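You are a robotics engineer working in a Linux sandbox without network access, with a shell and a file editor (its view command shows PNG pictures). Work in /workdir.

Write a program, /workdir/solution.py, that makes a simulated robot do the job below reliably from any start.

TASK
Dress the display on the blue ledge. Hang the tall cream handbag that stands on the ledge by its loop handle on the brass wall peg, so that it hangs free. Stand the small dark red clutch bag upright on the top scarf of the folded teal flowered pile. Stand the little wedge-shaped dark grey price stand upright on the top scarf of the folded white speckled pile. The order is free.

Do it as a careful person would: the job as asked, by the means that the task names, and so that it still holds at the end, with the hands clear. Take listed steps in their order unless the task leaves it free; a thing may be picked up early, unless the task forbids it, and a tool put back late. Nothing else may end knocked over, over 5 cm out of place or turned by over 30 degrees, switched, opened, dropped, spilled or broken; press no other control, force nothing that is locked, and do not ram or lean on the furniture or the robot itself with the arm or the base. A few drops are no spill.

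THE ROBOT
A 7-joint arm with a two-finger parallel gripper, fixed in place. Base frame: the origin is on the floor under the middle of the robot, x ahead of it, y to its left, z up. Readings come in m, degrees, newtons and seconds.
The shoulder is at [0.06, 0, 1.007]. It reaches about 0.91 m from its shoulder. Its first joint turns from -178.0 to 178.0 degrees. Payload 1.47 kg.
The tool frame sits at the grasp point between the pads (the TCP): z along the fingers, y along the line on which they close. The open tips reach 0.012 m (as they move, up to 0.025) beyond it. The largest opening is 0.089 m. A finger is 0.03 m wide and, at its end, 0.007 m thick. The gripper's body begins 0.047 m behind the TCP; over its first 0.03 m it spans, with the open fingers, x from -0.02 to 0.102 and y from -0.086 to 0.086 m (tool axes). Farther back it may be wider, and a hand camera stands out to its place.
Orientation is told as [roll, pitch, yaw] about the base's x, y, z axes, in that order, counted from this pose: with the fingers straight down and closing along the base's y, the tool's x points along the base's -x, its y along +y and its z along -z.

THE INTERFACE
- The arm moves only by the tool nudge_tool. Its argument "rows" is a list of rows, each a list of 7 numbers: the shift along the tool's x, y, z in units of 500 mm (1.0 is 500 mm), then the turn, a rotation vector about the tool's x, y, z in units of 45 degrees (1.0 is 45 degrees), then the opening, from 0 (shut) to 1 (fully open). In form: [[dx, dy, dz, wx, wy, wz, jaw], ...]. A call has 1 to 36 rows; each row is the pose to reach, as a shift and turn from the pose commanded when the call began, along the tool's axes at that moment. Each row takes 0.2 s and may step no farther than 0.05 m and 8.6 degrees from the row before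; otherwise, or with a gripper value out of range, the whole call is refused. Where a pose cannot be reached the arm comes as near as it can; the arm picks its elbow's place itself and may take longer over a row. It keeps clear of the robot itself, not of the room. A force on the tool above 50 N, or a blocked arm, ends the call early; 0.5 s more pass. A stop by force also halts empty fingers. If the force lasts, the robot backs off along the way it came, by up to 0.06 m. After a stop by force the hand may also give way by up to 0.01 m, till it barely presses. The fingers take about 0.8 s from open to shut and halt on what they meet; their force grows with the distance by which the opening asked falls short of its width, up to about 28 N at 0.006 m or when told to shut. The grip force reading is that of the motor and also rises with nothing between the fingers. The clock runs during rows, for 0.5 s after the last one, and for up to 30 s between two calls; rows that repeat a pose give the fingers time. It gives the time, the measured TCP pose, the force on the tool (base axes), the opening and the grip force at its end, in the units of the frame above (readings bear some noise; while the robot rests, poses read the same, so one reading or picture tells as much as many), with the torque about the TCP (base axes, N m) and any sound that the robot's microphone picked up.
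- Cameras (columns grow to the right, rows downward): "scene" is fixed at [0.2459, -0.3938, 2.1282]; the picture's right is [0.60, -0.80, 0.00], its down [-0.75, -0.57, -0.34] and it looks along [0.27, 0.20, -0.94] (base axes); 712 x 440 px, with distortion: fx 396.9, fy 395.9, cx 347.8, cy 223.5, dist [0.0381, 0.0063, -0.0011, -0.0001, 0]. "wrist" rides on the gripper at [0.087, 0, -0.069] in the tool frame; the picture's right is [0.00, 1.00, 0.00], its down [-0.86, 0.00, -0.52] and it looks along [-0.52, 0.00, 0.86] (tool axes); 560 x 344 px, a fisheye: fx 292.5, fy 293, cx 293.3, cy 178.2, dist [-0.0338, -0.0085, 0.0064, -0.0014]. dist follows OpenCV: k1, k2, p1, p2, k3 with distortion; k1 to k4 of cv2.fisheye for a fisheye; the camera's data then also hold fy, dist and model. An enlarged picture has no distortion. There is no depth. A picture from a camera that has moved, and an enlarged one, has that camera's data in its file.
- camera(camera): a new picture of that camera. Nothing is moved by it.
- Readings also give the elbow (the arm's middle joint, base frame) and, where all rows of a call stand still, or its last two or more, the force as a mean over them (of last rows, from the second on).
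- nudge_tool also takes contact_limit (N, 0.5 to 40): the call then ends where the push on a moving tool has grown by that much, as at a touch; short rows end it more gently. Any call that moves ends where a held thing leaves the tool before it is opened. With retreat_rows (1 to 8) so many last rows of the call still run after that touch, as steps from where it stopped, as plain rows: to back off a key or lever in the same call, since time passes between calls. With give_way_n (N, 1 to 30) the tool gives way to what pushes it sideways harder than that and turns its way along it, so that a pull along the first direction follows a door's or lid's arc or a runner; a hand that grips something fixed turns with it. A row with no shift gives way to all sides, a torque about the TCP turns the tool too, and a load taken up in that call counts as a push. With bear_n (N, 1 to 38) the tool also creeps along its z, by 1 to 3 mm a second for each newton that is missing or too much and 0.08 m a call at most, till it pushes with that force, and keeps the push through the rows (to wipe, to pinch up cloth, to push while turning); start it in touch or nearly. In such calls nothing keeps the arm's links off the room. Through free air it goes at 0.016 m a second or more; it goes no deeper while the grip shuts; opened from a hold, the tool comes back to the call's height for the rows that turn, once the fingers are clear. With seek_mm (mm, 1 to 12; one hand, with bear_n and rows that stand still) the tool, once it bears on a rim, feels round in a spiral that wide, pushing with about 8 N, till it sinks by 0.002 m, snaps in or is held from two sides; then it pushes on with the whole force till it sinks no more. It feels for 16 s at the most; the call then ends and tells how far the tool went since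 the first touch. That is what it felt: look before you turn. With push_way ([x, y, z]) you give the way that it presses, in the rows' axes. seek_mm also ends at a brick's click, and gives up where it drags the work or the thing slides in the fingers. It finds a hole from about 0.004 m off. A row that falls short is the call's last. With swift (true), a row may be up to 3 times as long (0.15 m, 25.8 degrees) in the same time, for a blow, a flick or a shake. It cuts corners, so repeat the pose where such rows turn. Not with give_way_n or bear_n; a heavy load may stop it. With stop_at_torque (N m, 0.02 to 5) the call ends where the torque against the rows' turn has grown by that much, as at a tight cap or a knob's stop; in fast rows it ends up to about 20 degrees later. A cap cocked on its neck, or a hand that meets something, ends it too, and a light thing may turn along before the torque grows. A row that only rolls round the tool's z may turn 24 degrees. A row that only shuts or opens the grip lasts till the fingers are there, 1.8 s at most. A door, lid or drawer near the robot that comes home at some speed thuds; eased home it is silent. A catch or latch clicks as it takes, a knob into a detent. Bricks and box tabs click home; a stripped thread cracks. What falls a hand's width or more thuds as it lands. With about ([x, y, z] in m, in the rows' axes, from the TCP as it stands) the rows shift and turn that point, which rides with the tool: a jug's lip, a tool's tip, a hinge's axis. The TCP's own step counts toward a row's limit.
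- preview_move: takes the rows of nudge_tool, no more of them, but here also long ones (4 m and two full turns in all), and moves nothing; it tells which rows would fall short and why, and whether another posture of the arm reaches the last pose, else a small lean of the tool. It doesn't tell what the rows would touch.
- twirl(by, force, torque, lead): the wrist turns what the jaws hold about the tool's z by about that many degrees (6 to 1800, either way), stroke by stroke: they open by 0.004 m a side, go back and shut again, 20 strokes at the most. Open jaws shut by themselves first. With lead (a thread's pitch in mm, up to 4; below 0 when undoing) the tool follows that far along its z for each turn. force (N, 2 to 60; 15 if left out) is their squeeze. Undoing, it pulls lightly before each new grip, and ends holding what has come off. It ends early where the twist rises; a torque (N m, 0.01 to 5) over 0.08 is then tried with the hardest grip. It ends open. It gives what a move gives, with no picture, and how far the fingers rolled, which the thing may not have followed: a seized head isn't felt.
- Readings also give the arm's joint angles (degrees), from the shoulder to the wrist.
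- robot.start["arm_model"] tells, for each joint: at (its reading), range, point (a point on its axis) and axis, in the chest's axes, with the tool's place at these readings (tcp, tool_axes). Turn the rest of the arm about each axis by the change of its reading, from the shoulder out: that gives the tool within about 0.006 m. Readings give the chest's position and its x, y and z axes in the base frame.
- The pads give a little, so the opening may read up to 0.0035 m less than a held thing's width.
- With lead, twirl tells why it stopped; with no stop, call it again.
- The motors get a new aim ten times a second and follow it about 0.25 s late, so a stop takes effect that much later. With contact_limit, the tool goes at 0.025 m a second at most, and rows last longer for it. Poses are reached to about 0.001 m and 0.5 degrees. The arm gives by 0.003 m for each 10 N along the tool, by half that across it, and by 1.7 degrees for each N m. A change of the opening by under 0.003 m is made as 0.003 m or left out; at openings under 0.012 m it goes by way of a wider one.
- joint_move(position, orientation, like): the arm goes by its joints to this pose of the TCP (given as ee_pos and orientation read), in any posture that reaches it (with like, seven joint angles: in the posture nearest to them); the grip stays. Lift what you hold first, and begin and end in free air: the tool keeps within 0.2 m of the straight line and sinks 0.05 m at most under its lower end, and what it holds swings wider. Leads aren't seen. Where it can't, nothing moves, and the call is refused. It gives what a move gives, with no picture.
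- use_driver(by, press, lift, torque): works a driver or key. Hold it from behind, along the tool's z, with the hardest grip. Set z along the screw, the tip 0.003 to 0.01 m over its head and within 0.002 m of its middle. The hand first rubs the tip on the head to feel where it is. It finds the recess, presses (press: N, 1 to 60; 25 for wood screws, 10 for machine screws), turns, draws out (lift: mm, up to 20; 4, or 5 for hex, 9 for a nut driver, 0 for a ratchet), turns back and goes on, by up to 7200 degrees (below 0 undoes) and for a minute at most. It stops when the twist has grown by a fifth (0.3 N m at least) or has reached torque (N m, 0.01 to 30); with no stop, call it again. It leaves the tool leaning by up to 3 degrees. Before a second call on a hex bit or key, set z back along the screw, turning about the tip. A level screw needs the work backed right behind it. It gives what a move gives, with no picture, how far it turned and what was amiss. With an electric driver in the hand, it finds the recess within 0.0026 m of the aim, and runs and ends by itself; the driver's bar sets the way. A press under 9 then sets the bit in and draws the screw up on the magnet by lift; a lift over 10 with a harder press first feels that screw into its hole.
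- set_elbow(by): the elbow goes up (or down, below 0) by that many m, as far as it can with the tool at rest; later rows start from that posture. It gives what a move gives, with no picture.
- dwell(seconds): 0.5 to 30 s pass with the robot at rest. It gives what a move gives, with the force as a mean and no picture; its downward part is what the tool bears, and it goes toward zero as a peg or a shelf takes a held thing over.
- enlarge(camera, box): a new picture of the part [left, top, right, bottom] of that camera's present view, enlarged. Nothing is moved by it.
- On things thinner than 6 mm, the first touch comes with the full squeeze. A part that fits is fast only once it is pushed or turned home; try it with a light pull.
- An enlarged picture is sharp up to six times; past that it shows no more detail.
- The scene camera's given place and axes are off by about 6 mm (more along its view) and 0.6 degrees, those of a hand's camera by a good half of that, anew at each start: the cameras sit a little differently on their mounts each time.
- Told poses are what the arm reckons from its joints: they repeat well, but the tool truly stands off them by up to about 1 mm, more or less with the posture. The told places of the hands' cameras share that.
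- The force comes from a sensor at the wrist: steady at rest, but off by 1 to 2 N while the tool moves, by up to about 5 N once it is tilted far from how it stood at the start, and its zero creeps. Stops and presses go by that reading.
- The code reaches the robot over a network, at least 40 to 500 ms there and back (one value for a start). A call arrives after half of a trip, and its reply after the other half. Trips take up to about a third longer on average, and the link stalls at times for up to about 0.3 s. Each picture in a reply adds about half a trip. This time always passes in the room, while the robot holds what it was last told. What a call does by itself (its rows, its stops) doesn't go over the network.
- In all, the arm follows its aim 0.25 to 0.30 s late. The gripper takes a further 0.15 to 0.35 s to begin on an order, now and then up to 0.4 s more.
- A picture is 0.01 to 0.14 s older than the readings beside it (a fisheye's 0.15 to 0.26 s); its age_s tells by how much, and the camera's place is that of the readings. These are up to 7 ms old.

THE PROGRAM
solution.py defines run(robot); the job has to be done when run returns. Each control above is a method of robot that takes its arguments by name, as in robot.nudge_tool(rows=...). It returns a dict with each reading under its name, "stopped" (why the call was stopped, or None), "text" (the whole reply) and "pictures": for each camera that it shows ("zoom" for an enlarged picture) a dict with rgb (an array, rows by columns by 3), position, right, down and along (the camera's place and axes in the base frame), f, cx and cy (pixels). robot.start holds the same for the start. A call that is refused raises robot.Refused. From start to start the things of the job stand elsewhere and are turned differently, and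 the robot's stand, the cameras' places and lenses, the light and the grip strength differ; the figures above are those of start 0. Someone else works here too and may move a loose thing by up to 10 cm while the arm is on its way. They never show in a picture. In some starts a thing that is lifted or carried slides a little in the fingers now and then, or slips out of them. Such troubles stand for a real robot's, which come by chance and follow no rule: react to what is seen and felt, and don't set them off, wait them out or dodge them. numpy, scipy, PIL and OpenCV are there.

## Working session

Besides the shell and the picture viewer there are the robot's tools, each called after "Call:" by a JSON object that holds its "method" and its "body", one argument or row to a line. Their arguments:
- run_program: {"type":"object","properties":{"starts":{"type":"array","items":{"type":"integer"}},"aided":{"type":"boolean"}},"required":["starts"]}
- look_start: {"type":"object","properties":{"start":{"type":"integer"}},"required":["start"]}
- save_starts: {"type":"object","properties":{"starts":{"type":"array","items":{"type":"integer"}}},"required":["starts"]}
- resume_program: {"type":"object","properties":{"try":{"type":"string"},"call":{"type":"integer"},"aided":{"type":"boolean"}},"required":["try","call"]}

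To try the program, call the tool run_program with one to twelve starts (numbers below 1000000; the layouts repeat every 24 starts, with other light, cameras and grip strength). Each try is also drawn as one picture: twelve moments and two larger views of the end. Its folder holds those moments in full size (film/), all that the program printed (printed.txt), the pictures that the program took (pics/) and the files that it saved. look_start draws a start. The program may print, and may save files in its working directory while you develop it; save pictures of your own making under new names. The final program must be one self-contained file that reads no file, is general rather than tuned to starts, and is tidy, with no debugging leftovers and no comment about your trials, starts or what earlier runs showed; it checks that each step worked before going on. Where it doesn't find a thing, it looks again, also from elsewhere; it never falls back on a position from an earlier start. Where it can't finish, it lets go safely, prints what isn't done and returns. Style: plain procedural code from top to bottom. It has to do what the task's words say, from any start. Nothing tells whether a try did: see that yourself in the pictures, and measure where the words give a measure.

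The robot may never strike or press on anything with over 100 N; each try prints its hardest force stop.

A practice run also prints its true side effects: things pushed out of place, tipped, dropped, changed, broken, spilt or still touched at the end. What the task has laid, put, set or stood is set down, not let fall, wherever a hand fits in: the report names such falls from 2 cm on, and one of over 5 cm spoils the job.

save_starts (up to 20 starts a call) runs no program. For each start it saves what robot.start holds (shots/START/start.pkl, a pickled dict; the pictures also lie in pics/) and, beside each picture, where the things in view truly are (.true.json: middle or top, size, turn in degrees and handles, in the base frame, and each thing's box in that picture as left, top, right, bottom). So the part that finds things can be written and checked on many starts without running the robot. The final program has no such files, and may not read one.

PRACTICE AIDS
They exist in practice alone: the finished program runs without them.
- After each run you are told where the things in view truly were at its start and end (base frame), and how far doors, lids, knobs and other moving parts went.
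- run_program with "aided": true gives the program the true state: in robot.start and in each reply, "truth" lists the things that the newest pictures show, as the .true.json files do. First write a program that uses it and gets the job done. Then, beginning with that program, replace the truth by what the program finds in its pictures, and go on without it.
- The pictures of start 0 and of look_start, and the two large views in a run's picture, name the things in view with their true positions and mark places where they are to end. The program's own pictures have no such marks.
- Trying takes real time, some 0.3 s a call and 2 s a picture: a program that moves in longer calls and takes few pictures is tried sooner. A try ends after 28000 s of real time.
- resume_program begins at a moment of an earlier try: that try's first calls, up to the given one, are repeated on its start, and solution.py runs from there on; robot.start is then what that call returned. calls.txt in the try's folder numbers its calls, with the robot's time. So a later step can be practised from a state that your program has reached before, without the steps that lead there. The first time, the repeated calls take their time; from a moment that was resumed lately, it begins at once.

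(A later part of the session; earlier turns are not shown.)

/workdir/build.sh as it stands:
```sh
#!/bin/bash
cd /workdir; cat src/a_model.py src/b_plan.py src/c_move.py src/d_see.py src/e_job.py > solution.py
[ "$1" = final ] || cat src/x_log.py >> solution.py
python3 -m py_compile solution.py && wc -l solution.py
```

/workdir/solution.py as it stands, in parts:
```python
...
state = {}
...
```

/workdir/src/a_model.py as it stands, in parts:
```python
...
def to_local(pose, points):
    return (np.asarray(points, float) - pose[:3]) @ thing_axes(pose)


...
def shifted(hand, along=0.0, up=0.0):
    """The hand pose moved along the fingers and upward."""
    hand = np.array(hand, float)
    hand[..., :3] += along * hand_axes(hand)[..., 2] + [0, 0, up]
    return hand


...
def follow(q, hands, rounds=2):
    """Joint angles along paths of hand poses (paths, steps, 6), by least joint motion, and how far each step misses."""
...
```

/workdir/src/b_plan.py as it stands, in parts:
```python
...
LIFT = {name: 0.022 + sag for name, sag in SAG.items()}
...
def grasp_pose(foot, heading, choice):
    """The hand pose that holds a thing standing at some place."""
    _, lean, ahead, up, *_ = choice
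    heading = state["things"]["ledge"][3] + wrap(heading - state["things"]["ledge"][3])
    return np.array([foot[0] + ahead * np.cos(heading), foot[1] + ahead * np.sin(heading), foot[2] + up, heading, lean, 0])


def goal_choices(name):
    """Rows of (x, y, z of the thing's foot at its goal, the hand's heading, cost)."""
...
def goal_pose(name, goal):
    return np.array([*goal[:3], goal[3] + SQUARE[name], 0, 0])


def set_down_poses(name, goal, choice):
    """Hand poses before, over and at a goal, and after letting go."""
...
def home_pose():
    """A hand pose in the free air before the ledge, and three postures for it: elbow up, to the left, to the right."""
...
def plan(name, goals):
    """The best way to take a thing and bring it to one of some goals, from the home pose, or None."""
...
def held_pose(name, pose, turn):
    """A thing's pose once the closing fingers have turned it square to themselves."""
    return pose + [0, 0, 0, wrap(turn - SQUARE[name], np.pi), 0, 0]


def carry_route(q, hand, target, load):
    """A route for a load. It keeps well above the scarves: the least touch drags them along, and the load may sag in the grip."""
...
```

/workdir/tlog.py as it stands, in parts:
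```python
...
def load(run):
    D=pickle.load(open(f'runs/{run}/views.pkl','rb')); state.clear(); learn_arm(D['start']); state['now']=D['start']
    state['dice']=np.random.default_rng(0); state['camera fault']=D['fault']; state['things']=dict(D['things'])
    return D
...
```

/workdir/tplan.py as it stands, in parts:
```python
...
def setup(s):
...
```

Call:
{"method": "run_program", "body": {
  "starts": [99,101,102,107,109,110,111,112,113,114,115,116],
  "aided": true
}}

```text
start 99: the program crashed; ended at 0 s after 0 calls; force stops 0; side effects: none; picture: runs/034_start99/film.png
truly, at the start (base frame, m): handbag middle [0.495, 0.131, 1.048], turned 60.0 degrees; brass scarf peg top [0.76, 0.05, 1.28], turned 0.0 degrees; price stand middle [0.773, -0.208, 0.886], turned -112.0 degrees; folded scarf middle [0.53, -0.605, 0.885], turned -2.0 degrees; clutch bag middle [0.603, -0.096, 0.92], turned -8.0 degrees; folded scarf middle [0.511, -0.46, 0.905], turned 4.0 degrees
truly, at the end (base frame, m): handbag middle [0.495, 0.131, 1.048], turned 60.0 degrees; brass scarf peg top [0.76, 0.05, 1.28], turned 0.0 degrees; price stand middle [0.773, -0.208, 0.886], turned -112.0 degrees; folded scarf middle [0.53, -0.605, 0.885], turned -2.0 degrees; clutch bag middle [0.603, -0.096, 0.92], turned -8.0 degrees; folded scarf middle [0.511, -0.46, 0.905], turned 4.0 degrees
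Traceback (most recent call last):
  File "solution.py", line 1378, in run
    try: _run(robot)
         ~~~~^^^^^^^
  File "solution.py", line 1303, in run
    state["things"] = {"robot": np.zeros(6), "ledge": find_ledge(views)}
                                                      ~~~~~~~~~~^^^^^^^
  File "solution.py", line 932, in find_ledge
    along = to_local(pose, search(name, views, strip, stances(name, 0), STANDING)[0][:3])[1] - shifts
                           ~~~~~~^^^^^^^^^^^^^^^^^^^^^^^^^^^^^^^^^^^^^^^^^^^^^^^^
  File "solution.py", line 1357, in h
    s = show(r, *a)
  File "solution.py", line 1361, in <lambda>
    _wrap("search", lambda r, n, v, *a: "%s %s %.2f" % (n, _p(r[0]), r[1]) if n in SUPPORT or r[1] < 1.3 * GOOD_FIT[n] else "")
                                                           ~~^^^^^^
  File "solution.py", line 1326, in _p
    L = state["things"]["ledge"]
        ~~~~~^^^^^^^^^^
KeyError: 'things'

During handling of the above exception, another exception occurred:

Traceback (most recent call last):
  File "solution.py", line 1380, in run
    _pk.dump({"start": robot.start, "views": _V, "things": state["things"], "fault": state["camera fault"]}, open("views.pkl", "wb"))
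                                                           ~~~~~^^^^^^^^^^
KeyError: 'things'

start 101: the program crashed; ended at 0 s after 0 calls; force stops 0; side effects: none; picture: runs/034_start101/film.png
truly, at the start (base frame, m): handbag middle [0.55, 0.178, 1.048], turned 96.0 degrees; price stand middle [0.688, -0.128, 0.886], turned 55.0 degrees; folded scarf middle [0.53, -0.605, 0.885], turned -2.0 degrees; clutch bag middle [0.575, -0.034, 0.92], turned -99.0 degrees; folded scarf middle [0.511, -0.46, 0.905], turned 4.0 degrees
truly, at the end (base frame, m): handbag middle [0.55, 0.178, 1.048], turned 96.0 degrees; price stand middle [0.688, -0.128, 0.886], turned 55.0 degrees; folded scarf middle [0.53, -0.605, 0.885], turned -2.0 degrees; clutch bag middle [0.575, -0.034, 0.92], turned -99.0 degrees; folded scarf middle [0.511, -0.46, 0.905], turned 4.0 degrees
Traceback (most recent call last):
  File "solution.py", line 1378, in run
    try: _run(robot)
         ~~~~^^^^^^^
  File "solution.py", line 1303, in run
    state["things"] = {"robot": np.zeros(6), "ledge": find_ledge(views)}
                                                      ~~~~~~~~~~^^^^^^^
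  File "solution.py", line 932, in find_ledge
    along = to_local(pose, search(name, views, strip, stances(name, 0), STANDING)[0][:3])[1] - shifts
                           ~~~~~~^^^^^^^^^^^^^^^^^^^^^^^^^^^^^^^^^^^^^^^^^^^^^^^^
  File "solution.py", line 1357, in h
    s = show(r, *a)
  File "solution.py", line 1361, in <lambda>
    _wrap("search", lambda r, n, v, *a: "%s %s %.2f" % (n, _p(r[0]), r[1]) if n in SUPPORT or r[1] < 1.3 * GOOD_FIT[n] else "")
                                                           ~~^^^^^^
  File "solution.py", line 1326, in _p
    L = state["things"]["ledge"]
        ~~~~~^^^^^^^^^^
KeyError: 'things'

During handling of the above exception, another exception occurred:

Traceback (most recent call last):
  File "solution.py", line 1380, in run
    _pk.dump({"start": robot.start, "views": _V, "things": state["things"], "fault": state["camera fault"]}, open("views.pkl", "wb"))
                                                           ~~~~~^^^^^^^^^^
KeyError: 'things'

start 102: the program crashed; ended at 0 s after 0 calls; force stops 0; side effects: none; picture: runs/034_start102/film.png
truly, at the start (base frame, m): handbag middle [0.502, 0.143, 1.048], turned 38.0 degrees; brass scarf peg top [0.76, 0.05, 1.28], turned 0.0 degrees; price stand middle [0.724, -0.17, 0.886], turned 63.0 degrees; folded scarf middle [0.53, -0.605, 0.885], turned -2.0 degrees; clutch bag middle [0.505, -0.072, 0.92], turned -170.0 degrees; folded scarf middle [0.511, -0.46, 0.905], turned 4.0 degrees
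truly, at the end (base frame, m): handbag middle [0.502, 0.143, 1.048], turned 38.0 degrees; brass scarf peg top [0.76, 0.05, 1.28], turned 0.0 degrees; price stand middle [0.724, -0.17, 0.886], turned 63.0 degrees; folded scarf middle [0.53, -0.605, 0.885], turned -2.0 degrees; clutch bag middle [0.505, -0.072, 0.92], turned -170.0 degrees; folded scarf middle [0.511, -0.46, 0.905], turned 4.0 degrees
Traceback (most recent call last):
  File "solution.py", line 1378, in run
    try: _run(robot)
         ~~~~^^^^^^^
  File "solution.py", line 1303, in run
    state["things"] = {"robot": np.zeros(6), "ledge": find_ledge(views)}
                                                      ~~~~~~~~~~^^^^^^^
  File "solution.py", line 932, in find_ledge
    along = to_local(pose, search(name, views, strip, stances(name, 0), STANDING)[0][:3])[1] - shifts
                           ~~~~~~^^^^^^^^^^^^^^^^^^^^^^^^^^^^^^^^^^^^^^^^^^^^^^^^
  File "solution.py", line 1357, in h
    s = show(r, *a)
  File "solution.py", line 1361, in <lambda>
    _wrap("search", lambda r, n, v, *a: "%s %s %.2f" % (n, _p(r[0]), r[1]) if n in SUPPORT or r[1] < 1.3 * GOOD_FIT[n] else "")
                                                           ~~^^^^^^
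  File "solution.py", line 1326, in _p
    L = state["things"]["ledge"]
        ~~~~~^^^^^^^^^^
KeyError: 'things'

During handling of the above exception, another exception occurred:

Traceback (most recent call last):
  File "solution.py", line 1380, in run
    _pk.dump({"start": robot.start, "views": _V, "things": state["things"], "fault": state["camera fault"]}, open("views.pkl", "wb"))
                                                           ~~~~~^^^^^^^^^^
KeyError: 'things'

start 107: the program crashed; ended at 0 s after 0 calls; force stops 0; side effects: none; picture: runs/034_start107/film.png
truly, at the start (base frame, m): handbag middle [0.575, 0.105, 1.048], turned 66.0 degrees; brass scarf peg top [0.76, 0.0, 1.28], turned 0.0 degrees; price stand middle [0.686, -0.223, 0.886], turned 20.0 degrees; folded scarf middle [0.53, -0.655, 0.885], turned -2.0 degrees; clutch bag middle [0.54, -0.14, 0.92], turned 0.0 degrees; folded scarf middle [0.511, -0.51, 0.905], turned 4.0 degrees
truly, at the end (base frame, m): handbag middle [0.575, 0.105, 1.048], turned 66.0 degrees; brass scarf peg top [0.76, 0.0, 1.28], turned 0.0 degrees; price stand middle [0.686, -0.223, 0.886], turned 20.0 degrees; folded scarf middle [0.53, -0.655, 0.885], turned -2.0 degrees; clutch bag middle [0.54, -0.14, 0.92], turned 0.0 degrees; folded scarf middle [0.511, -0.51, 0.905], turned 4.0 degrees
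Traceback (most recent call last):
  File "solution.py", line 1378, in run
    try: _run(robot)
         ~~~~^^^^^^^
  File "solution.py", line 1303, in run
    state["things"] = {"robot": np.zeros(6), "ledge": find_ledge(views)}
                                                      ~~~~~~~~~~^^^^^^^
  File "solution.py", line 932, in find_ledge
    along = to_local(pose, search(name, views, strip, stances(name, 0), STANDING)[0][:3])[1] - shifts
                           ~~~~~~^^^^^^^^^^^^^^^^^^^^^^^^^^^^^^^^^^^^^^^^^^^^^^^^
  File "solution.py", line 1357, in h
    s = show(r, *a)
  File "solution.py", line 1361, in <lambda>
    _wrap("search", lambda r, n, v, *a: "%s %s %.2f" % (n, _p(r[0]), r[1]) if n in SUPPORT or r[1] < 1.3 * GOOD_FIT[n] else "")
                                                           ~~^^^^^^
  File "solution.py", line 1326, in _p
    L = state["things"]["ledge"]
        ~~~~~^^^^^^^^^^
KeyError: 'things'

During handling of the above exception, another exception occurred:

Traceback (most recent call last):
  File "solution.py", line 1380, in run
    _pk.dump({"start": robot.start, "views": _V, "things": state["things"], "fault": state["camera fault"]}, open("views.pkl", "wb"))
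                                                           ~~~~~^^^^^^^^^^
KeyError: 'things'

start 109: the program crashed; ended at 0 s after 0 calls; force stops 0; side effects: none; picture: runs/034_start109/film.png
truly, at the start (base frame, m): handbag middle [0.526, 0.114, 1.048], turned -111.0 degrees; brass scarf peg top [0.76, 0.05, 1.28], turned 0.0 degrees; price stand middle [0.728, -0.161, 0.886], turned 6.0 degrees; folded scarf middle [0.53, -0.605, 0.885], turned -2.0 degrees; clutch bag middle [0.54, -0.09, 0.92], turned 0.0 degrees; folded scarf middle [0.511, -0.46, 0.905], turned 4.0 degrees
truly, at the end (base frame, m): handbag middle [0.526, 0.114, 1.048], turned -111.0 degrees; brass scarf peg top [0.76, 0.05, 1.28], turned 0.0 degrees; price stand middle [0.728, -0.161, 0.886], turned 6.0 degrees; folded scarf middle [0.53, -0.605, 0.885], turned -2.0 degrees; clutch bag middle [0.54, -0.09, 0.92], turned 0.0 degrees; folded scarf middle [0.511, -0.46, 0.905], turned 4.0 degrees
Traceback (most recent call last):
  File "solution.py", line 1378, in run
    try: _run(robot)
         ~~~~^^^^^^^
  File "solution.py", line 1303, in run
    state["things"] = {"robot": np.zeros(6), "ledge": find_ledge(views)}
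                                                      ~~~~~~~~~~^^^^^^^
  File "solution.py", line 932, in find_ledge
    along = to_local(pose, search(name, views, strip, stances(name, 0), STANDING)[0][:3])[1] - shifts
                           ~~~~~~^^^^^^^^^^^^^^^^^^^^^^^^^^^^^^^^^^^^^^^^^^^^^^^^
  File "solution.py", line 1357, in h
    s = show(r, *a)
  File "solution.py", line 1361, in <lambda>
    _wrap("search", lambda r, n, v, *a: "%s %s %.2f" % (n, _p(r[0]), r[1]) if n in SUPPORT or r[1] < 1.3 * GOOD_FIT[n] else "")
                                                           ~~^^^^^^
  File "solution.py", line 1326, in _p
    L = state["things"]["ledge"]
        ~~~~~^^^^^^^^^^
KeyError: 'things'

During handling of the above exception, another exception occurred:

Traceback (most recent call last):
  File "solution.py", line 1380, in run
    _pk.dump({"start": robot.start, "views": _V, "things": state["things"], "fault": state["camera fault"]}, open("views.pkl", "wb"))
                                                           ~~~~~^^^^^^^^^^
KeyError: 'things'

start 110: the program crashed; ended at 0 s after 0 calls; force stops 0; side effects: none; picture: runs/034_start110/film.png
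truly, at the start (base frame, m): handbag middle [0.503, 0.148, 1.048], turned 128.0 degrees; brass scarf peg top [0.71, 0.05, 1.28], turned 0.0 degrees; price stand middle [0.732, -0.173, 0.886], turned -38.0 degrees; folded scarf middle [0.48, -0.605, 0.885], turned -2.0 degrees; clutch bag middle [0.497, -0.054, 0.92], turned 1.0 degrees; folded scarf middle [0.461, -0.46, 0.905], turned 4.0 degrees; tote bag middle [0.58, -0.35, 1.664], turned -49.0 degrees
truly, at the end (base frame, m): handbag middle [0.503, 0.148, 1.048], turned 128.0 degrees; brass scarf peg top [0.71, 0.05, 1.28], turned 0.0 degrees; price stand middle [0.732, -0.173, 0.886], turned -38.0 degrees; folded scarf middle [0.48, -0.605, 0.885], turned -2.0 degrees; clutch bag middle [0.497, -0.054, 0.92], turned 1.0 degrees; folded scarf middle [0.461, -0.46, 0.905], turned 4.0 degrees; tote bag middle [0.58, -0.35, 1.664], turned -49.0 degrees
Traceback (most recent call last):
  File "solution.py", line 1378, in run
    try: _run(robot)
         ~~~~^^^^^^^
  File "solution.py", line 1303, in run
    state["things"] = {"robot": np.zeros(6), "ledge": find_ledge(views)}
                                                      ~~~~~~~~~~^^^^^^^
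  File "solution.py", line 932, in find_ledge
    along = to_local(pose, search(name, views, strip, stances(name, 0), STANDING)[0][:3])[1] - shifts
                           ~~~~~~^^^^^^^^^^^^^^^^^^^^^^^^^^^^^^^^^^^^^^^^^^^^^^^^
  File "solution.py", line 1357, in h
    s = show(r, *a)
  File "solution.py", line 1361, in <lambda>
    _wrap("search", lambda r, n, v, *a: "%s %s %.2f" % (n, _p(r[0]), r[1]) if n in SUPPORT or r[1] < 1.3 * GOOD_FIT[n] else "")
                                                           ~~^^^^^^
  File "solution.py", line 1326, in _p
    L = state["things"]["ledge"]
        ~~~~~^^^^^^^^^^
KeyError: 'things'

During handling of the above exception, another exception occurred:

Traceback (most recent call last):
  File "solution.py", line 1380, in run
    _pk.dump({"start": robot.start, "views": _V, "things": state["things"], "fault": state["camera fault"]}, open("views.pkl", "wb"))
                                                           ~~~~~^^^^^^^^^^
KeyError: 'things'

start 111: the program crashed; ended at 0 s after 0 calls; force stops 0; side effects: none; picture: runs/034_start111/film.png
truly, at the start (base frame, m): handbag middle [0.533, 0.184, 1.048], turned -96.0 degrees; brass scarf peg top [0.81, 0.1, 1.28], turned 0.0 degrees; price stand middle [0.771, -0.185, 0.886], turned 33.0 degrees; folded scarf middle [0.58, -0.555, 0.885], turned -2.0 degrees; clutch bag middle [0.649, -0.042, 0.92], turned 7.0 degrees; folded scarf middle [0.561, -0.41, 0.905], turned 4.0 degrees
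truly, at the end (base frame, m): handbag middle [0.533, 0.184, 1.048], turned -96.0 degrees; brass scarf peg top [0.81, 0.1, 1.28], turned 0.0 degrees; price stand middle [0.771, -0.185, 0.886], turned 33.0 degrees; folded scarf middle [0.58, -0.555, 0.885], turned -2.0 degrees; clutch bag middle [0.649, -0.042, 0.92], turned 7.0 degrees; folded scarf middle [0.561, -0.41, 0.905], turned 4.0 degrees
Traceback (most recent call last):
  File "solution.py", line 1378, in run
    try: _run(robot)
         ~~~~^^^^^^^
  File "solution.py", line 1303, in run
    state["things"] = {"robot": np.zeros(6), "ledge": find_ledge(views)}
                                                      ~~~~~~~~~~^^^^^^^
  File "solution.py", line 932, in find_ledge
    along = to_local(pose, search(name, views, strip, stances(name, 0), STANDING)[0][:3])[1] - shifts
                           ~~~~~~^^^^^^^^^^^^^^^^^^^^^^^^^^^^^^^^^^^^^^^^^^^^^^^^
  File "solution.py", line 1357, in h
    s = show(r, *a)
  File "solution.py", line 1361, in <lambda>
    _wrap("search", lambda r, n, v, *a: "%s %s %.2f" % (n, _p(r[0]), r[1]) if n in SUPPORT or r[1] < 1.3 * GOOD_FIT[n] else "")
                                                           ~~^^^^^^
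  File "solution.py", line 1326, in _p
    L = state["things"]["ledge"]
        ~~~~~^^^^^^^^^^
KeyError: 'things'

During handling of the above exception, another exception occurred:

Traceback (most recent call last):
  File "solution.py", line 1380, in run
    _pk.dump({"start": robot.start, "views": _V, "things": state["things"], "fault": state["camera fault"]}, open("views.pkl", "wb"))
                                                           ~~~~~^^^^^^^^^^
KeyError: 'things'

start 112: the program crashed; ended at 0 s after 0 calls; force stops 0; side effects: none; picture: runs/034_start112/film.png
truly, at the start (base frame, m): handbag middle [0.501, -0.033, 1.048], turned 9.0 degrees; brass scarf peg top [0.76, 0.0, 1.28], turned 0.0 degrees; price stand middle [0.739, -0.265, 0.886], turned -140.0 degrees; folded scarf middle [0.53, -0.655, 0.885], turned -2.0 degrees; clutch bag middle [0.54, -0.14, 0.92], turned 0.0 degrees; folded scarf middle [0.511, -0.51, 0.905], turned 4.0 degrees
truly, at the end (base frame, m): handbag middle [0.501, -0.033, 1.048], turned 9.0 degrees; brass scarf peg top [0.76, 0.0, 1.28], turned 0.0 degrees; price stand middle [0.739, -0.265, 0.886], turned -140.0 degrees; folded scarf middle [0.53, -0.655, 0.885], turned -2.0 degrees; clutch bag middle [0.54, -0.14, 0.92], turned 0.0 degrees; folded scarf middle [0.511, -0.51, 0.905], turned 4.0 degrees
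Traceback (most recent call last):
  File "solution.py", line 1378, in run
    try: _run(robot)
         ~~~~^^^^^^^
  File "solution.py", line 1303, in run
    state["things"] = {"robot": np.zeros(6), "ledge": find_ledge(views)}
                                                      ~~~~~~~~~~^^^^^^^
  File "solution.py", line 932, in find_ledge
    along = to_local(pose, search(name, views, strip, stances(name, 0), STANDING)[0][:3])[1] - shifts
                           ~~~~~~^^^^^^^^^^^^^^^^^^^^^^^^^^^^^^^^^^^^^^^^^^^^^^^^
  File "solution.py", line 1357, in h
    s = show(r, *a)
  File "solution.py", line 1361, in <lambda>
    _wrap("search", lambda r, n, v, *a: "%s %s %.2f" % (n, _p(r[0]), r[1]) if n in SUPPORT or r[1] < 1.3 * GOOD_FIT[n] else "")
                                                           ~~^^^^^^
  File "solution.py", line 1326, in _p
    L = state["things"]["ledge"]
        ~~~~~^^^^^^^^^^
KeyError: 'things'

During handling of the above exception, another exception occurred:

Traceback (most recent call last):
  File "solution.py", line 1380, in run
    _pk.dump({"start": robot.start, "views": _V, "things": state["things"], "fault": state["camera fault"]}, open("views.pkl", "wb"))
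                                                           ~~~~~^^^^^^^^^^
KeyError: 'things'

start 113: the program crashed; ended at 0 s after 0 calls; force stops 0; side effects: none; picture: runs/034_start113/film.png
truly, at the start (base frame, m): handbag middle [0.612, 0.135, 1.048], turned -71.0 degrees; brass scarf peg top [0.76, 0.05, 1.28], turned 0.0 degrees; price stand middle [0.793, -0.211, 0.886], turned -120.0 degrees; folded scarf middle [0.53, -0.605, 0.885], turned -2.0 degrees; clutch bag middle [0.544, -0.068, 0.92], turned 151.0 degrees; folded scarf middle [0.511, -0.46, 0.905], turned 4.0 degrees
truly, at the end (base frame, m): handbag middle [0.612, 0.135, 1.048], turned -71.0 degrees; brass scarf peg top [0.76, 0.05, 1.28], turned 0.0 degrees; price stand middle [0.793, -0.211, 0.886], turned -120.0 degrees; folded scarf middle [0.53, -0.605, 0.885], turned -2.0 degrees; clutch bag middle [0.544, -0.068, 0.92], turned 151.0 degrees; folded scarf middle [0.511, -0.46, 0.905], turned 4.0 degrees
Traceback (most recent call last):
  File "solution.py", line 1378, in run
    try: _run(robot)
         ~~~~^^^^^^^
  File "solution.py", line 1303, in run
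    state["things"] = {"robot": np.zeros(6), "ledge": find_ledge(views)}
                                                      ~~~~~~~~~~^^^^^^^
  File "solution.py", line 932, in find_ledge
    along = to_local(pose, search(name, views, strip, stances(name, 0), STANDING)[0][:3])[1] - shifts
                           ~~~~~~^^^^^^^^^^^^^^^^^^^^^^^^^^^^^^^^^^^^^^^^^^^^^^^^
  File "solution.py", line 1357, in h
    s = show(r, *a)
  File "solution.py", line 1361, in <lambda>
    _wrap("search", lambda r, n, v, *a: "%s %s %.2f" % (n, _p(r[0]), r[1]) if n in SUPPORT or r[1] < 1.3 * GOOD_FIT[n] else "")
                                                           ~~^^^^^^
  File "solution.py", line 1326, in _p
    L = state["things"]["ledge"]
        ~~~~~^^^^^^^^^^
KeyError: 'things'

During handling of the above exception, another exception occurred:

Traceback (most recent call last):
  File "solution.py", line 1380, in run
    _pk.dump({"start": robot.start, "views": _V, "things": state["things"], "fault": state["camera fault"]}, open("views.pkl", "wb"))
                                                           ~~~~~^^^^^^^^^^
KeyError: 'things'

start 114: the program crashed; ended at 0 s after 0 calls; force stops 0; side effects: none; picture: runs/034_start114/film.png
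truly, at the start (base frame, m): handbag middle [0.47, 0.167, 1.048], turned 101.0 degrees; brass scarf peg top [0.76, 0.05, 1.28], turned 0.0 degrees; price stand middle [0.729, -0.175, 0.886], turned 154.0 degrees; folded scarf middle [0.53, -0.605, 0.885], turned -2.0 degrees; clutch bag middle [0.54, -0.09, 0.92], turned 0.0 degrees; folded scarf middle [0.511, -0.46, 0.905], turned 4.0 degrees
truly, at the end (base frame, m): handbag middle [0.47, 0.167, 1.048], turned 101.0 degrees; brass scarf peg top [0.76, 0.05, 1.28], turned 0.0 degrees; price stand middle [0.729, -0.175, 0.886], turned 154.0 degrees; folded scarf middle [0.53, -0.605, 0.885], turned -2.0 degrees; clutch bag middle [0.54, -0.09, 0.92], turned 0.0 degrees; folded scarf middle [0.511, -0.46, 0.905], turned 4.0 degrees
Traceback (most recent call last):
  File "solution.py", line 1378, in run
    try: _run(robot)
         ~~~~^^^^^^^
  File "solution.py", line 1303, in run
    state["things"] = {"robot": np.zeros(6), "ledge": find_ledge(views)}
                                                      ~~~~~~~~~~^^^^^^^
  File "solution.py", line 932, in find_ledge
    along = to_local(pose, search(name, views, strip, stances(name, 0), STANDING)[0][:3])[1] - shifts
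                           ~~~~~~^^^^^^^^^^^^^^^^^^^^^^^^^^^^^^^^^^^^^^^^^^^^^^^^
  File "solution.py", line 1357, in h
    s = show(r, *a)
  File "solution.py", line 1361, in <lambda>
    _wrap("search", lambda r, n, v, *a: "%s %s %.2f" % (n, _p(r[0]), r[1]) if n in SUPPORT or r[1] < 1.3 * GOOD_FIT[n] else "")
                                                           ~~^^^^^^
  File "solution.py", line 1326, in _p
    L = state["things"]["ledge"]
        ~~~~~^^^^^^^^^^
KeyError: 'things'

During handling of the above exception, another exception occurred:

Traceback (most recent call last):
  File "solution.py", line 1380, in run
    _pk.dump({"start": robot.start, "views": _V, "things": state["things"], "fault": state["camera fault"]}, open("views.pkl", "wb"))
                                                           ~~~~~^^^^^^^^^^
KeyError: 'things'

start 115: the program crashed; ended at 0 s after 0 calls; force stops 0; side effects: none; picture: runs/034_start115/film.png
truly, at the start (base frame, m): handbag middle [0.61, 0.108, 1.048], turned 172.0 degrees; brass scarf peg top [0.81, 0.1, 1.28], turned 0.0 degrees; price stand middle [0.829, -0.114, 0.886], turned -159.0 degrees; folded scarf middle [0.58, -0.555, 0.885], turned -2.0 degrees; clutch bag middle [0.59, -0.04, 0.92], turned 0.0 degrees; folded scarf middle [0.561, -0.41, 0.905], turned 4.0 degrees
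truly, at the end (base frame, m): handbag middle [0.61, 0.108, 1.048], turned 172.0 degrees; brass scarf peg top [0.81, 0.1, 1.28], turned 0.0 degrees; price stand middle [0.829, -0.114, 0.886], turned -159.0 degrees; folded scarf middle [0.58, -0.555, 0.885], turned -2.0 degrees; clutch bag middle [0.59, -0.04, 0.92], turned 0.0 degrees; folded scarf middle [0.561, -0.41, 0.905], turned 4.0 degrees
Traceback (most recent call last):
  File "solution.py", line 1378, in run
    try: _run(robot)
         ~~~~^^^^^^^
  File "solution.py", line 1303, in run
    state["things"] = {"robot": np.zeros(6), "ledge": find_ledge(views)}
                                                      ~~~~~~~~~~^^^^^^^
  File "solution.py", line 932, in find_ledge
    along = to_local(pose, search(name, views, strip, stances(name, 0), STANDING)[0][:3])[1] - shifts
                           ~~~~~~^^^^^^^^^^^^^^^^^^^^^^^^^^^^^^^^^^^^^^^^^^^^^^^^
  File "solution.py", line 1357, in h
    s = show(r, *a)
  File "solution.py", line 1361, in <lambda>
    _wrap("search", lambda r, n, v, *a: "%s %s %.2f" % (n, _p(r[0]), r[1]) if n in SUPPORT or r[1] < 1.3 * GOOD_FIT[n] else "")
                                                           ~~^^^^^^
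  File "solution.py", line 1326, in _p
    L = state["things"]["ledge"]
        ~~~~~^^^^^^^^^^
KeyError: 'things'

During handling of the above exception, another exception occurred:

Traceback (most recent call last):
  File "solution.py", line 1380, in run
    _pk.dump({"start": robot.start, "views": _V, "things": state["things"], "fault": state["camera fault"]}, open("views.pkl", "wb"))
                                                           ~~~~~^^^^^^^^^^
KeyError: 'things'

start 116: the program crashed; ended at 0 s after 0 calls; force stops 0; side effects: none; picture: runs/034_start116/film.png
truly, at the start (base frame, m): handbag middle [0.583, 0.101, 1.048], turned 78.0 degrees; price stand middle [0.745, -0.143, 0.886], turned -128.0 degrees; folded scarf middle [0.58, -0.605, 0.885], turned -2.0 degrees; clutch bag middle [0.59, -0.09, 0.92], turned 0.0 degrees; folded scarf middle [0.561, -0.46, 0.905], turned 4.0 degrees
truly, at the end (base frame, m): handbag middle [0.583, 0.101, 1.048], turned 78.0 degrees; price stand middle [0.745, -0.143, 0.886], turned -128.0 degrees; folded scarf middle [0.58, -0.605, 0.885], turned -2.0 degrees; clutch bag middle [0.59, -0.09, 0.92], turned 0.0 degrees; folded scarf middle [0.561, -0.46, 0.905], turned 4.0 degrees
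Traceback (most recent call last):
  File "solution.py", line 1378, in run
    try: _run(robot)
         ~~~~^^^^^^^
  File "solution.py", line 1303, in run
    state["things"] = {"robot": np.zeros(6), "ledge": find_ledge(views)}
                                                      ~~~~~~~~~~^^^^^^^
  File "solution.py", line 932, in find_ledge
    along = to_local(pose, search(name, views, strip, stances(name, 0), STANDING)[0][:3])[1] - shifts
                           ~~~~~~^^^^^^^^^^^^^^^^^^^^^^^^^^^^^^^^^^^^^^^^^^^^^^^^
  File "solution.py", line 1357, in h
    s = show(r, *a)
  File "solution.py", line 1361, in <lambda>
    _wrap("search", lambda r, n, v, *a: "%s %s %.2f" % (n, _p(r[0]), r[1]) if n in SUPPORT or r[1] < 1.3 * GOOD_FIT[n] else "")
                                                           ~~^^^^^^
  File "solution.py", line 1326, in _p
    L = state["things"]["ledge"]
        ~~~~~^^^^^^^^^^
KeyError: 'things'

During handling of the above exception, another exception occurred:

Traceback (most recent call last):
  File "solution.py", line 1380, in run
    _pk.dump({"start": robot.start, "views": _V, "things": state["things"], "fault": state["camera fault"]}, open("views.pkl", "wb"))
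                                                           ~~~~~^^^^^^^^^^
KeyError: 'things'
```

```bash
cd /workdir && python3 - <<'E'
s=open('src/x_log.py').read()
s=s.replace('''    L = state["things"]["ledge"]
    return''','''    L = state.get("things", {}).get("ledge", np.zeros(6))
    return''')
open('src/x_log.py','w').write(s)
E
cat > smoke.py <<'E'
"""Kinematic stand-in for the robot: replays pictures of a logged run and follows the rows."""
import sys,os,pickle,runpy,numpy as np
from scipy.spatial.transform import Rotation as R
D=pickle.load(open('/workdir/runs/%s/views.pkl'%(sys.argv[1] if len(sys.argv)>1 else '029_start104'),'rb')); os.makedirs('/tmp/sm',exist_ok=True); os.chdir('/tmp/sm')
G=runpy.run_path('/workdir/solution.py'); G=G['run'].__globals__
class Done(Exception): pass
class Robot:
    class Refused(Exception): pass
    start=D['start']; now={k:v for k,v in D['start'].items() if k not in('pictures','truth')}; n=0; calls=0
    def to(s,p,ax,q=None):
        h=G['hand_poses'](p,ax,0); q=G['follow'](np.radians(s.now['joint angles']),h[None,None],6)[0][0,0] if q is None else q
        s.now=dict(s.now,ee_pos=list(p),orientation=list(R.from_matrix(ax*[-1,1,-1]).as_euler('xyz',degrees=True)),stopped=None,text='',**{'joint angles':list(np.degrees(q))})
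    def nudge_tool(s,rows,**k):
        p,ax=G['tool_frame'](s.now); s.calls+=1
        for r in rows: s.to(p+ax@np.array(r[:3])*0.5,ax@R.from_rotvec(np.array(r[3:6])*np.pi/4).as_matrix())
        s.now['opening']=rows[-1][6]*0.089 or 0.066
        if s.n>=10: raise Done
        return s.now
    def joint_move(s,position,orientation,like):
        s.to(np.array(position),R.from_euler('xyz',orientation,degrees=True).as_matrix()*[-1,1,-1],np.radians(like)); return s.now
    def camera(s,camera):
        v=D['views'][s.n]; s.n+=1; s.now={k:x for k,x in v.items() if k not in('pictures','truth','things','fault')}
        G['state']['now']=s.now; return {'pictures':v['pictures']}
r=Robot()
try: G['run'](r)
except Done: print('smoke ok',r.calls,'calls')
E
./build.sh && OMP_NUM_THREADS=1 python3 smoke.py 2>&1 | tail -5 && grep -v "search\|tag_\|nudge" /tmp/sm/log.txt | cut -c1-150 | head
```

```text
1380 solution.py
smoke ok 30 calls
  36.7 survey unseen [] stand(0.240 -0.252 0.000|63 0 0) clutch(0.115 -0.132 0.000|4 0 0) handbag(0.096 0.120 0.000|7 0 0) peg(0.258 -0.000 0.409|0 0 
  36.7 plan stand (0.104 -0.657 0.020|38 0 0) posture 0 turn -90 lean 30 up 0.07 heading -52 cost 0.1 
  61.4 fit_at stand 0.73 share 1.00 
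  66.6 fit_at stand 0.67 share 0.85 
  66.6 pick_up stand True (0.240 -0.252 0.000|63 0 0) op 0.066 
  66.6 route NONE (0.235 -0.249 0.061|-27 30 0) (0.101 -0.653 0.081|-52 30 0) 
  66.6 route NONE (0.235 -0.249 0.061|-27 30 0) (0.101 -0.653 0.081|-52 30 0) 
  66.6 carry True op 0.066 [5s]
  66.6 lower False 
  66.6 carry True op 0.066 
```

```bash
cd /workdir && cat > t2.py <<'E'
from tplan import *
k=int(sys.argv[1]); R={'stand':[],'clutch':[]}; N={'stand':0,'clutch':0}; per=[]
for s in (0,1,5,8,10,12,16,18,22,23)[k::2]:
    setup(s); state['home']=home_pose(); T=state['things']
    for n in ('stand','clutch'):
        w=plan(n,goal_choices(n))
        if not w: continue
        c=w['choice']; g=grasp_pose(T[n],T[n][3]+c[0],c); ok=0
        q=follow(state['home'][1][w['posture']],np.vstack([w['path'],g])[None])[0][0,-1]; load=(n,held_pose(n,T[n],c[0]),g)
        for rep in range(6):
            r=carry_route(q,shifted(g,up=LIFT[n]),set_down_poses(n,w['goal'],c)[0],load); N[n]+=1
            if r: f=to_local(T['ledge'],r[0][:,:3]+load[1][:3]-load[2][:3]); R[n].append((f[:,0].min(),f[:,2].max(),f[:,2].mean())); ok+=1
        per.append('%d%s%d'%(s,n[0],ok)); T[n]=goal_pose(n,w['goal'])
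print(*['%s %d/%d %s'%(n,len(v),N[n],np.mean(v,0)) for n,v in R.items()],*per)
E
export OMP_NUM_THREADS=1; (python3 t2.py 0 & python3 t2.py 1; wait)
```

```text
stand 30/30 [0.035 0.118 0.084] clutch 28/30 [-0.002  0.096  0.075] 0s6 0c6 5s6 5c6 10s6 10c6 16s6 16c4 22s6 22c6
stand 26/30 [0.034 0.119 0.086] clutch 26/30 [0.005 0.097 0.076] 1s6 1c2 8s2 8c6 12s6 12c6 18s6 18c6 23s6 23c6
```

Call:
{"method": "run_program", "body": {
  "starts": [99,101,102,107,109,110,111,112,113,114,115,116],
  "aided": true
}}

```text
start 99: the program ran to its end; ended at 429 s after 132 calls; force stops 0; side effects: none; picture: runs/035_start99/film.png
truly, at the start (base frame, m): handbag middle [0.495, 0.131, 1.048], turned 60.0 degrees; brass scarf peg top [0.76, 0.05, 1.28], turned 0.0 degrees; price stand middle [0.773, -0.208, 0.886], turned -112.0 degrees; folded scarf middle [0.53, -0.605, 0.885], turned -2.0 degrees; clutch bag middle [0.603, -0.096, 0.92], turned -8.0 degrees; folded scarf middle [0.511, -0.46, 0.905], turned 4.0 degrees
truly, at the end (base frame, m): handbag middle [0.747, 0.05, 1.122], turned 90.0 degrees; brass scarf peg top [0.76, 0.05, 1.28], turned 0.0 degrees; price stand middle [0.528, -0.608, 0.906], turned -142.0 degrees; folded scarf middle [0.53, -0.605, 0.885], turned -2.0 degrees; clutch bag middle [0.51, -0.471, 0.96], turned 1.0 degrees; folded scarf middle [0.511, -0.46, 0.905], turned 4.0 degrees; silk scarf middle [0.598, -0.389, 1.039], its own corners [[0.545, -0.408, 0.956], [0.645, -0.406, 0.954], [0.651, -0.37, 0.958], [0.551, -0.372, 0.957]], 14% lying open
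The display is dressed.

start 101: the program ran to its end; ended at 426 s after 135 calls; force stops 0; side effects: none; picture: runs/035_start101/film.png
truly, at the start (base frame, m): handbag middle [0.55, 0.178, 1.048], turned 96.0 degrees; price stand middle [0.688, -0.128, 0.886], turned 55.0 degrees; folded scarf middle [0.53, -0.605, 0.885], turned -2.0 degrees; clutch bag middle [0.575, -0.034, 0.92], turned -99.0 degrees; folded scarf middle [0.511, -0.46, 0.905], turned 4.0 degrees
truly, at the end (base frame, m): handbag middle [0.745, 0.05, 1.122], turned 90.0 degrees; price stand middle [0.53, -0.605, 0.906], turned 40.0 degrees; folded scarf middle [0.53, -0.605, 0.885], turned -2.0 degrees; clutch bag middle [0.518, -0.457, 0.96], turned -178.0 degrees; folded scarf middle [0.511, -0.46, 0.905], turned 4.0 degrees; silk scarf middle [0.598, -0.389, 1.039], its own corners [[0.545, -0.408, 0.956], [0.645, -0.406, 0.954], [0.651, -0.37, 0.958], [0.551, -0.372, 0.957]], 14% lying open
The display is dressed.

start 102: the program ran to its end; ended at 628 s after 191 calls; force stops 0; side effects: none; picture: runs/035_start102/film.png
truly, at the start (base frame, m): handbag middle [0.502, 0.143, 1.048], turned 38.0 degrees; brass scarf peg top [0.76, 0.05, 1.28], turned 0.0 degrees; price stand middle [0.724, -0.17, 0.886], turned 63.0 degrees; folded scarf middle [0.53, -0.605, 0.885], turned -2.0 degrees; clutch bag middle [0.505, -0.072, 0.92], turned -170.0 degrees; folded scarf middle [0.511, -0.46, 0.905], turned 4.0 degrees
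truly, at the end (base frame, m): handbag middle [0.748, 0.05, 1.122], turned 90.0 degrees; brass scarf peg top [0.76, 0.05, 1.28], turned 0.0 degrees; price stand middle [0.531, -0.608, 0.906], turned 38.0 degrees; folded scarf middle [0.53, -0.605, 0.885], turned -2.0 degrees; clutch bag middle [0.516, -0.458, 0.96], turned -178.0 degrees; folded scarf middle [0.512, -0.46, 0.905], turned 4.0 degrees; silk scarf middle [0.598, -0.389, 1.039], its own corners [[0.545, -0.408, 0.956], [0.645, -0.406, 0.954], [0.651, -0.37, 0.958], [0.551, -0.372, 0.957]], 14% lying open
The display is dressed.

start 107: the program ran to its end; ended at 495 s after 158 calls; force stops 0; side effects: none; picture: runs/035_start107/film.png
truly, at the start (base frame, m): handbag middle [0.575, 0.105, 1.048], turned 66.0 degrees; brass scarf peg top [0.76, 0.0, 1.28], turned 0.0 degrees; price stand middle [0.686, -0.223, 0.886], turned 20.0 degrees; folded scarf middle [0.53, -0.655, 0.885], turned -2.0 degrees; clutch bag middle [0.54, -0.14, 0.92], turned 0.0 degrees; folded scarf middle [0.511, -0.51, 0.905], turned 4.0 degrees
truly, at the end (base frame, m): handbag middle [0.746, 0.0, 1.122], turned 90.0 degrees; brass scarf peg top [0.76, 0.0, 1.28], turned 0.0 degrees; price stand middle [0.531, -0.658, 0.906], turned 37.0 degrees; folded scarf middle [0.53, -0.655, 0.885], turned -2.0 degrees; clutch bag middle [0.504, -0.517, 0.96], turned 0.0 degrees; folded scarf middle [0.511, -0.51, 0.905], turned 4.0 degrees
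The display is dressed.

start 109: the program ran to its end; ended at 351 s after 107 calls; force stops 0; side effects: none; picture: runs/035_start109/film.png
truly, at the start (base frame, m): handbag middle [0.526, 0.114, 1.048], turned -111.0 degrees; brass scarf peg top [0.76, 0.05, 1.28], turned 0.0 degrees; price stand middle [0.728, -0.161, 0.886], turned 6.0 degrees; folded scarf middle [0.53, -0.605, 0.885], turned -2.0 degrees; clutch bag middle [0.54, -0.09, 0.92], turned 0.0 degrees; folded scarf middle [0.511, -0.46, 0.905], turned 4.0 degrees
truly, at the end (base frame, m): handbag middle [0.746, 0.05, 1.122], turned -90.0 degrees; brass scarf peg top [0.76, 0.05, 1.28], turned 0.0 degrees; price stand middle [0.531, -0.608, 0.906], turned 39.0 degrees; folded scarf middle [0.53, -0.605, 0.885], turned -2.0 degrees; clutch bag middle [0.505, -0.468, 0.96], turned 1.0 degrees; folded scarf middle [0.511, -0.46, 0.905], turned 4.0 degrees; silk scarf middle [0.598, -0.389, 1.039], its own corners [[0.545, -0.408, 0.956], [0.645, -0.406, 0.954], [0.651, -0.37, 0.958], [0.551, -0.372, 0.957]], 14% lying open
The display is dressed.

start 110: the program ran to its end; ended at 473 s after 137 calls; force stops 0; side effects: none; picture: runs/035_start110/film.png
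truly, at the start (base frame, m): handbag middle [0.503, 0.148, 1.048], turned 128.0 degrees; brass scarf peg top [0.71, 0.05, 1.28], turned 0.0 degrees; price stand middle [0.732, -0.173, 0.886], turned -38.0 degrees; folded scarf middle [0.48, -0.605, 0.885], turned -2.0 degrees; clutch bag middle [0.497, -0.054, 0.92], turned 1.0 degrees; folded scarf middle [0.461, -0.46, 0.905], turned 4.0 degrees; tote bag middle [0.58, -0.35, 1.664], turned -49.0 degrees
truly, at the end (base frame, m): handbag middle [0.695, 0.05, 1.122], turned 79.0 degrees; brass scarf peg top [0.71, 0.05, 1.28], turned 0.0 degrees; price stand middle [0.481, -0.606, 0.906], turned -127.0 degrees; folded scarf middle [0.48, -0.605, 0.885], turned -2.0 degrees; clutch bag middle [0.459, -0.466, 0.96], turned 2.0 degrees; folded scarf middle [0.461, -0.46, 0.905], turned 4.0 degrees; silk scarf middle [0.548, -0.389, 1.039], its own corners [[0.495, -0.408, 0.956], [0.595, -0.406, 0.954], [0.601, -0.37, 0.958], [0.501, -0.372, 0.957]], 14% lying open; tote bag middle [0.58, -0.35, 1.664], turned -49.0 degrees
The display is dressed.

start 111: the program ran to its end; ended at 749 s after 211 calls; force stops 0; side effects: none; picture: runs/035_start111/film.png
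truly, at the start (base frame, m): handbag middle [0.533, 0.184, 1.048], turned -96.0 degrees; brass scarf peg top [0.81, 0.1, 1.28], turned 0.0 degrees; price stand middle [0.771, -0.185, 0.886], turned 33.0 degrees; folded scarf middle [0.58, -0.555, 0.885], turned -2.0 degrees; clutch bag middle [0.649, -0.042, 0.92], turned 7.0 degrees; folded scarf middle [0.561, -0.41, 0.905], turned 4.0 degrees
truly, at the end (base frame, m): handbag middle [0.8, 0.101, 1.123], turned -114.0 degrees; brass scarf peg top [0.81, 0.1, 1.28], turned 0.0 degrees; price stand middle [0.582, -0.557, 0.906], turned 37.0 degrees; folded scarf middle [0.58, -0.555, 0.885], turned -2.0 degrees; clutch bag middle [0.559, -0.417, 0.96], turned 2.0 degrees; folded scarf middle [0.561, -0.41, 0.905], turned 4.0 degrees; silk scarf middle [0.648, -0.339, 1.039], its own corners [[0.595, -0.358, 0.956], [0.695, -0.356, 0.954], [0.701, -0.32, 0.958], [0.601, -0.322, 0.957]], 14% lying open
The display is dressed.

start 112: the program ran to its end; ended at 588 s after 184 calls; force stops 0; side effects: none; picture: runs/035_start112/film.png
truly, at the start (base frame, m): handbag middle [0.501, -0.033, 1.048], turned 9.0 degrees; brass scarf peg top [0.76, 0.0, 1.28], turned 0.0 degrees; price stand middle [0.739, -0.265, 0.886], turned -140.0 degrees; folded scarf middle [0.53, -0.655, 0.885], turned -2.0 degrees; clutch bag middle [0.54, -0.14, 0.92], turned 0.0 degrees; folded scarf middle [0.511, -0.51, 0.905], turned 4.0 degrees
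truly, at the end (base frame, m): handbag middle [0.719, 0.0, 1.122], turned 90.0 degrees; brass scarf peg top [0.76, 0.0, 1.28], turned 0.0 degrees; price stand middle [0.53, -0.656, 0.906], turned -143.0 degrees; folded scarf middle [0.53, -0.655, 0.885], turned -2.0 degrees; clutch bag middle [0.516, -0.502, 0.96], turned -170.0 degrees; folded scarf middle [0.511, -0.51, 0.905], turned 4.0 degrees
The display is dressed.

start 113: the program ran to its end; ended at 425 s after 126 calls; force stops 0; side effects: none; picture: runs/035_start113/film.png
truly, at the start (base frame, m): handbag middle [0.612, 0.135, 1.048], turned -71.0 degrees; brass scarf peg top [0.76, 0.05, 1.28], turned 0.0 degrees; price stand middle [0.793, -0.211, 0.886], turned -120.0 degrees; folded scarf middle [0.53, -0.605, 0.885], turned -2.0 degrees; clutch bag middle [0.544, -0.068, 0.92], turned 151.0 degrees; folded scarf middle [0.511, -0.46, 0.905], turned 4.0 degrees
truly, at the end (base frame, m): handbag middle [0.747, 0.051, 1.122], turned -108.0 degrees; brass scarf peg top [0.76, 0.05, 1.28], turned 0.0 degrees; price stand middle [0.531, -0.61, 0.906], turned -143.0 degrees; folded scarf middle [0.53, -0.605, 0.885], turned -2.0 degrees; clutch bag middle [0.516, -0.459, 0.96], turned -179.0 degrees; folded scarf middle [0.511, -0.46, 0.905], turned 4.0 degrees; silk scarf middle [0.598, -0.389, 1.039], its own corners [[0.545, -0.408, 0.956], [0.645, -0.406, 0.954], [0.651, -0.37, 0.958], [0.551, -0.372, 0.957]], 14% lying open
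The display is dressed.

start 114: the program ran to its end; ended at 439 s after 141 calls; force stops 0; side effects: none; picture: runs/035_start114/film.png
truly, at the start (base frame, m): handbag middle [0.47, 0.167, 1.048], turned 101.0 degrees; brass scarf peg top [0.76, 0.05, 1.28], turned 0.0 degrees; price stand middle [0.729, -0.175, 0.886], turned 154.0 degrees; folded scarf middle [0.53, -0.605, 0.885], turned -2.0 degrees; clutch bag middle [0.54, -0.09, 0.92], turned 0.0 degrees; folded scarf middle [0.511, -0.46, 0.905], turned 4.0 degrees
truly, at the end (base frame, m): handbag middle [0.75, 0.05, 1.122], turned 90.0 degrees; brass scarf peg top [0.76, 0.05, 1.28], turned 0.0 degrees; price stand middle [0.533, -0.611, 0.906], turned 52.0 degrees; folded scarf middle [0.53, -0.605, 0.885], turned -2.0 degrees; clutch bag middle [0.507, -0.469, 0.96], turned 2.0 degrees; folded scarf middle [0.511, -0.46, 0.905], turned 4.0 degrees; silk scarf middle [0.598, -0.389, 1.039], its own corners [[0.545, -0.408, 0.956], [0.645, -0.406, 0.954], [0.651, -0.37, 0.958], [0.551, -0.372, 0.957]], 14% lying open
The display is dressed.

start 115: the program ran to its end; ended at 400 s after 126 calls; force stops 0; side effects: none; picture: runs/035_start115/film.png
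truly, at the start (base frame, m): handbag middle [0.61, 0.108, 1.048], turned 172.0 degrees; brass scarf peg top [0.81, 0.1, 1.28], turned 0.0 degrees; price stand middle [0.829, -0.114, 0.886], turned -159.0 degrees; folded scarf middle [0.58, -0.555, 0.885], turned -2.0 degrees; clutch bag middle [0.59, -0.04, 0.92], turned 0.0 degrees; folded scarf middle [0.561, -0.41, 0.905], turned 4.0 degrees
truly, at the end (base frame, m): handbag middle [0.796, 0.1, 1.122], turned -90.0 degrees; brass scarf peg top [0.81, 0.1, 1.28], turned 0.0 degrees; price stand middle [0.578, -0.554, 0.906], turned -142.0 degrees; folded scarf middle [0.58, -0.555, 0.885], turned -2.0 degrees; clutch bag middle [0.558, -0.418, 0.96], turned 2.0 degrees; folded scarf middle [0.561, -0.41, 0.905], turned 4.0 degrees; silk scarf middle [0.648, -0.339, 1.039], its own corners [[0.595, -0.358, 0.956], [0.695, -0.356, 0.954], [0.701, -0.32, 0.958], [0.601, -0.322, 0.957]], 14% lying open
The display is dressed.

start 116: the program ran to its end; ended at 325 s after 103 calls; force stops 0; side effects: none; picture: runs/035_start116/film.png
truly, at the start (base frame, m): handbag middle [0.583, 0.101, 1.048], turned 78.0 degrees; price stand middle [0.745, -0.143, 0.886], turned -128.0 degrees; folded scarf middle [0.58, -0.605, 0.885], turned -2.0 degrees; clutch bag middle [0.59, -0.09, 0.92], turned 0.0 degrees; folded scarf middle [0.561, -0.46, 0.905], turned 4.0 degrees
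truly, at the end (base frame, m): handbag middle [0.795, 0.05, 1.122], turned 90.0 degrees; price stand middle [0.579, -0.612, 0.906], turned -144.0 degrees; folded scarf middle [0.58, -0.605, 0.885], turned -2.0 degrees; clutch bag middle [0.558, -0.47, 0.96], turned 1.0 degrees; folded scarf middle [0.561, -0.46, 0.905], turned 4.0 degrees
The display is dressed.
```

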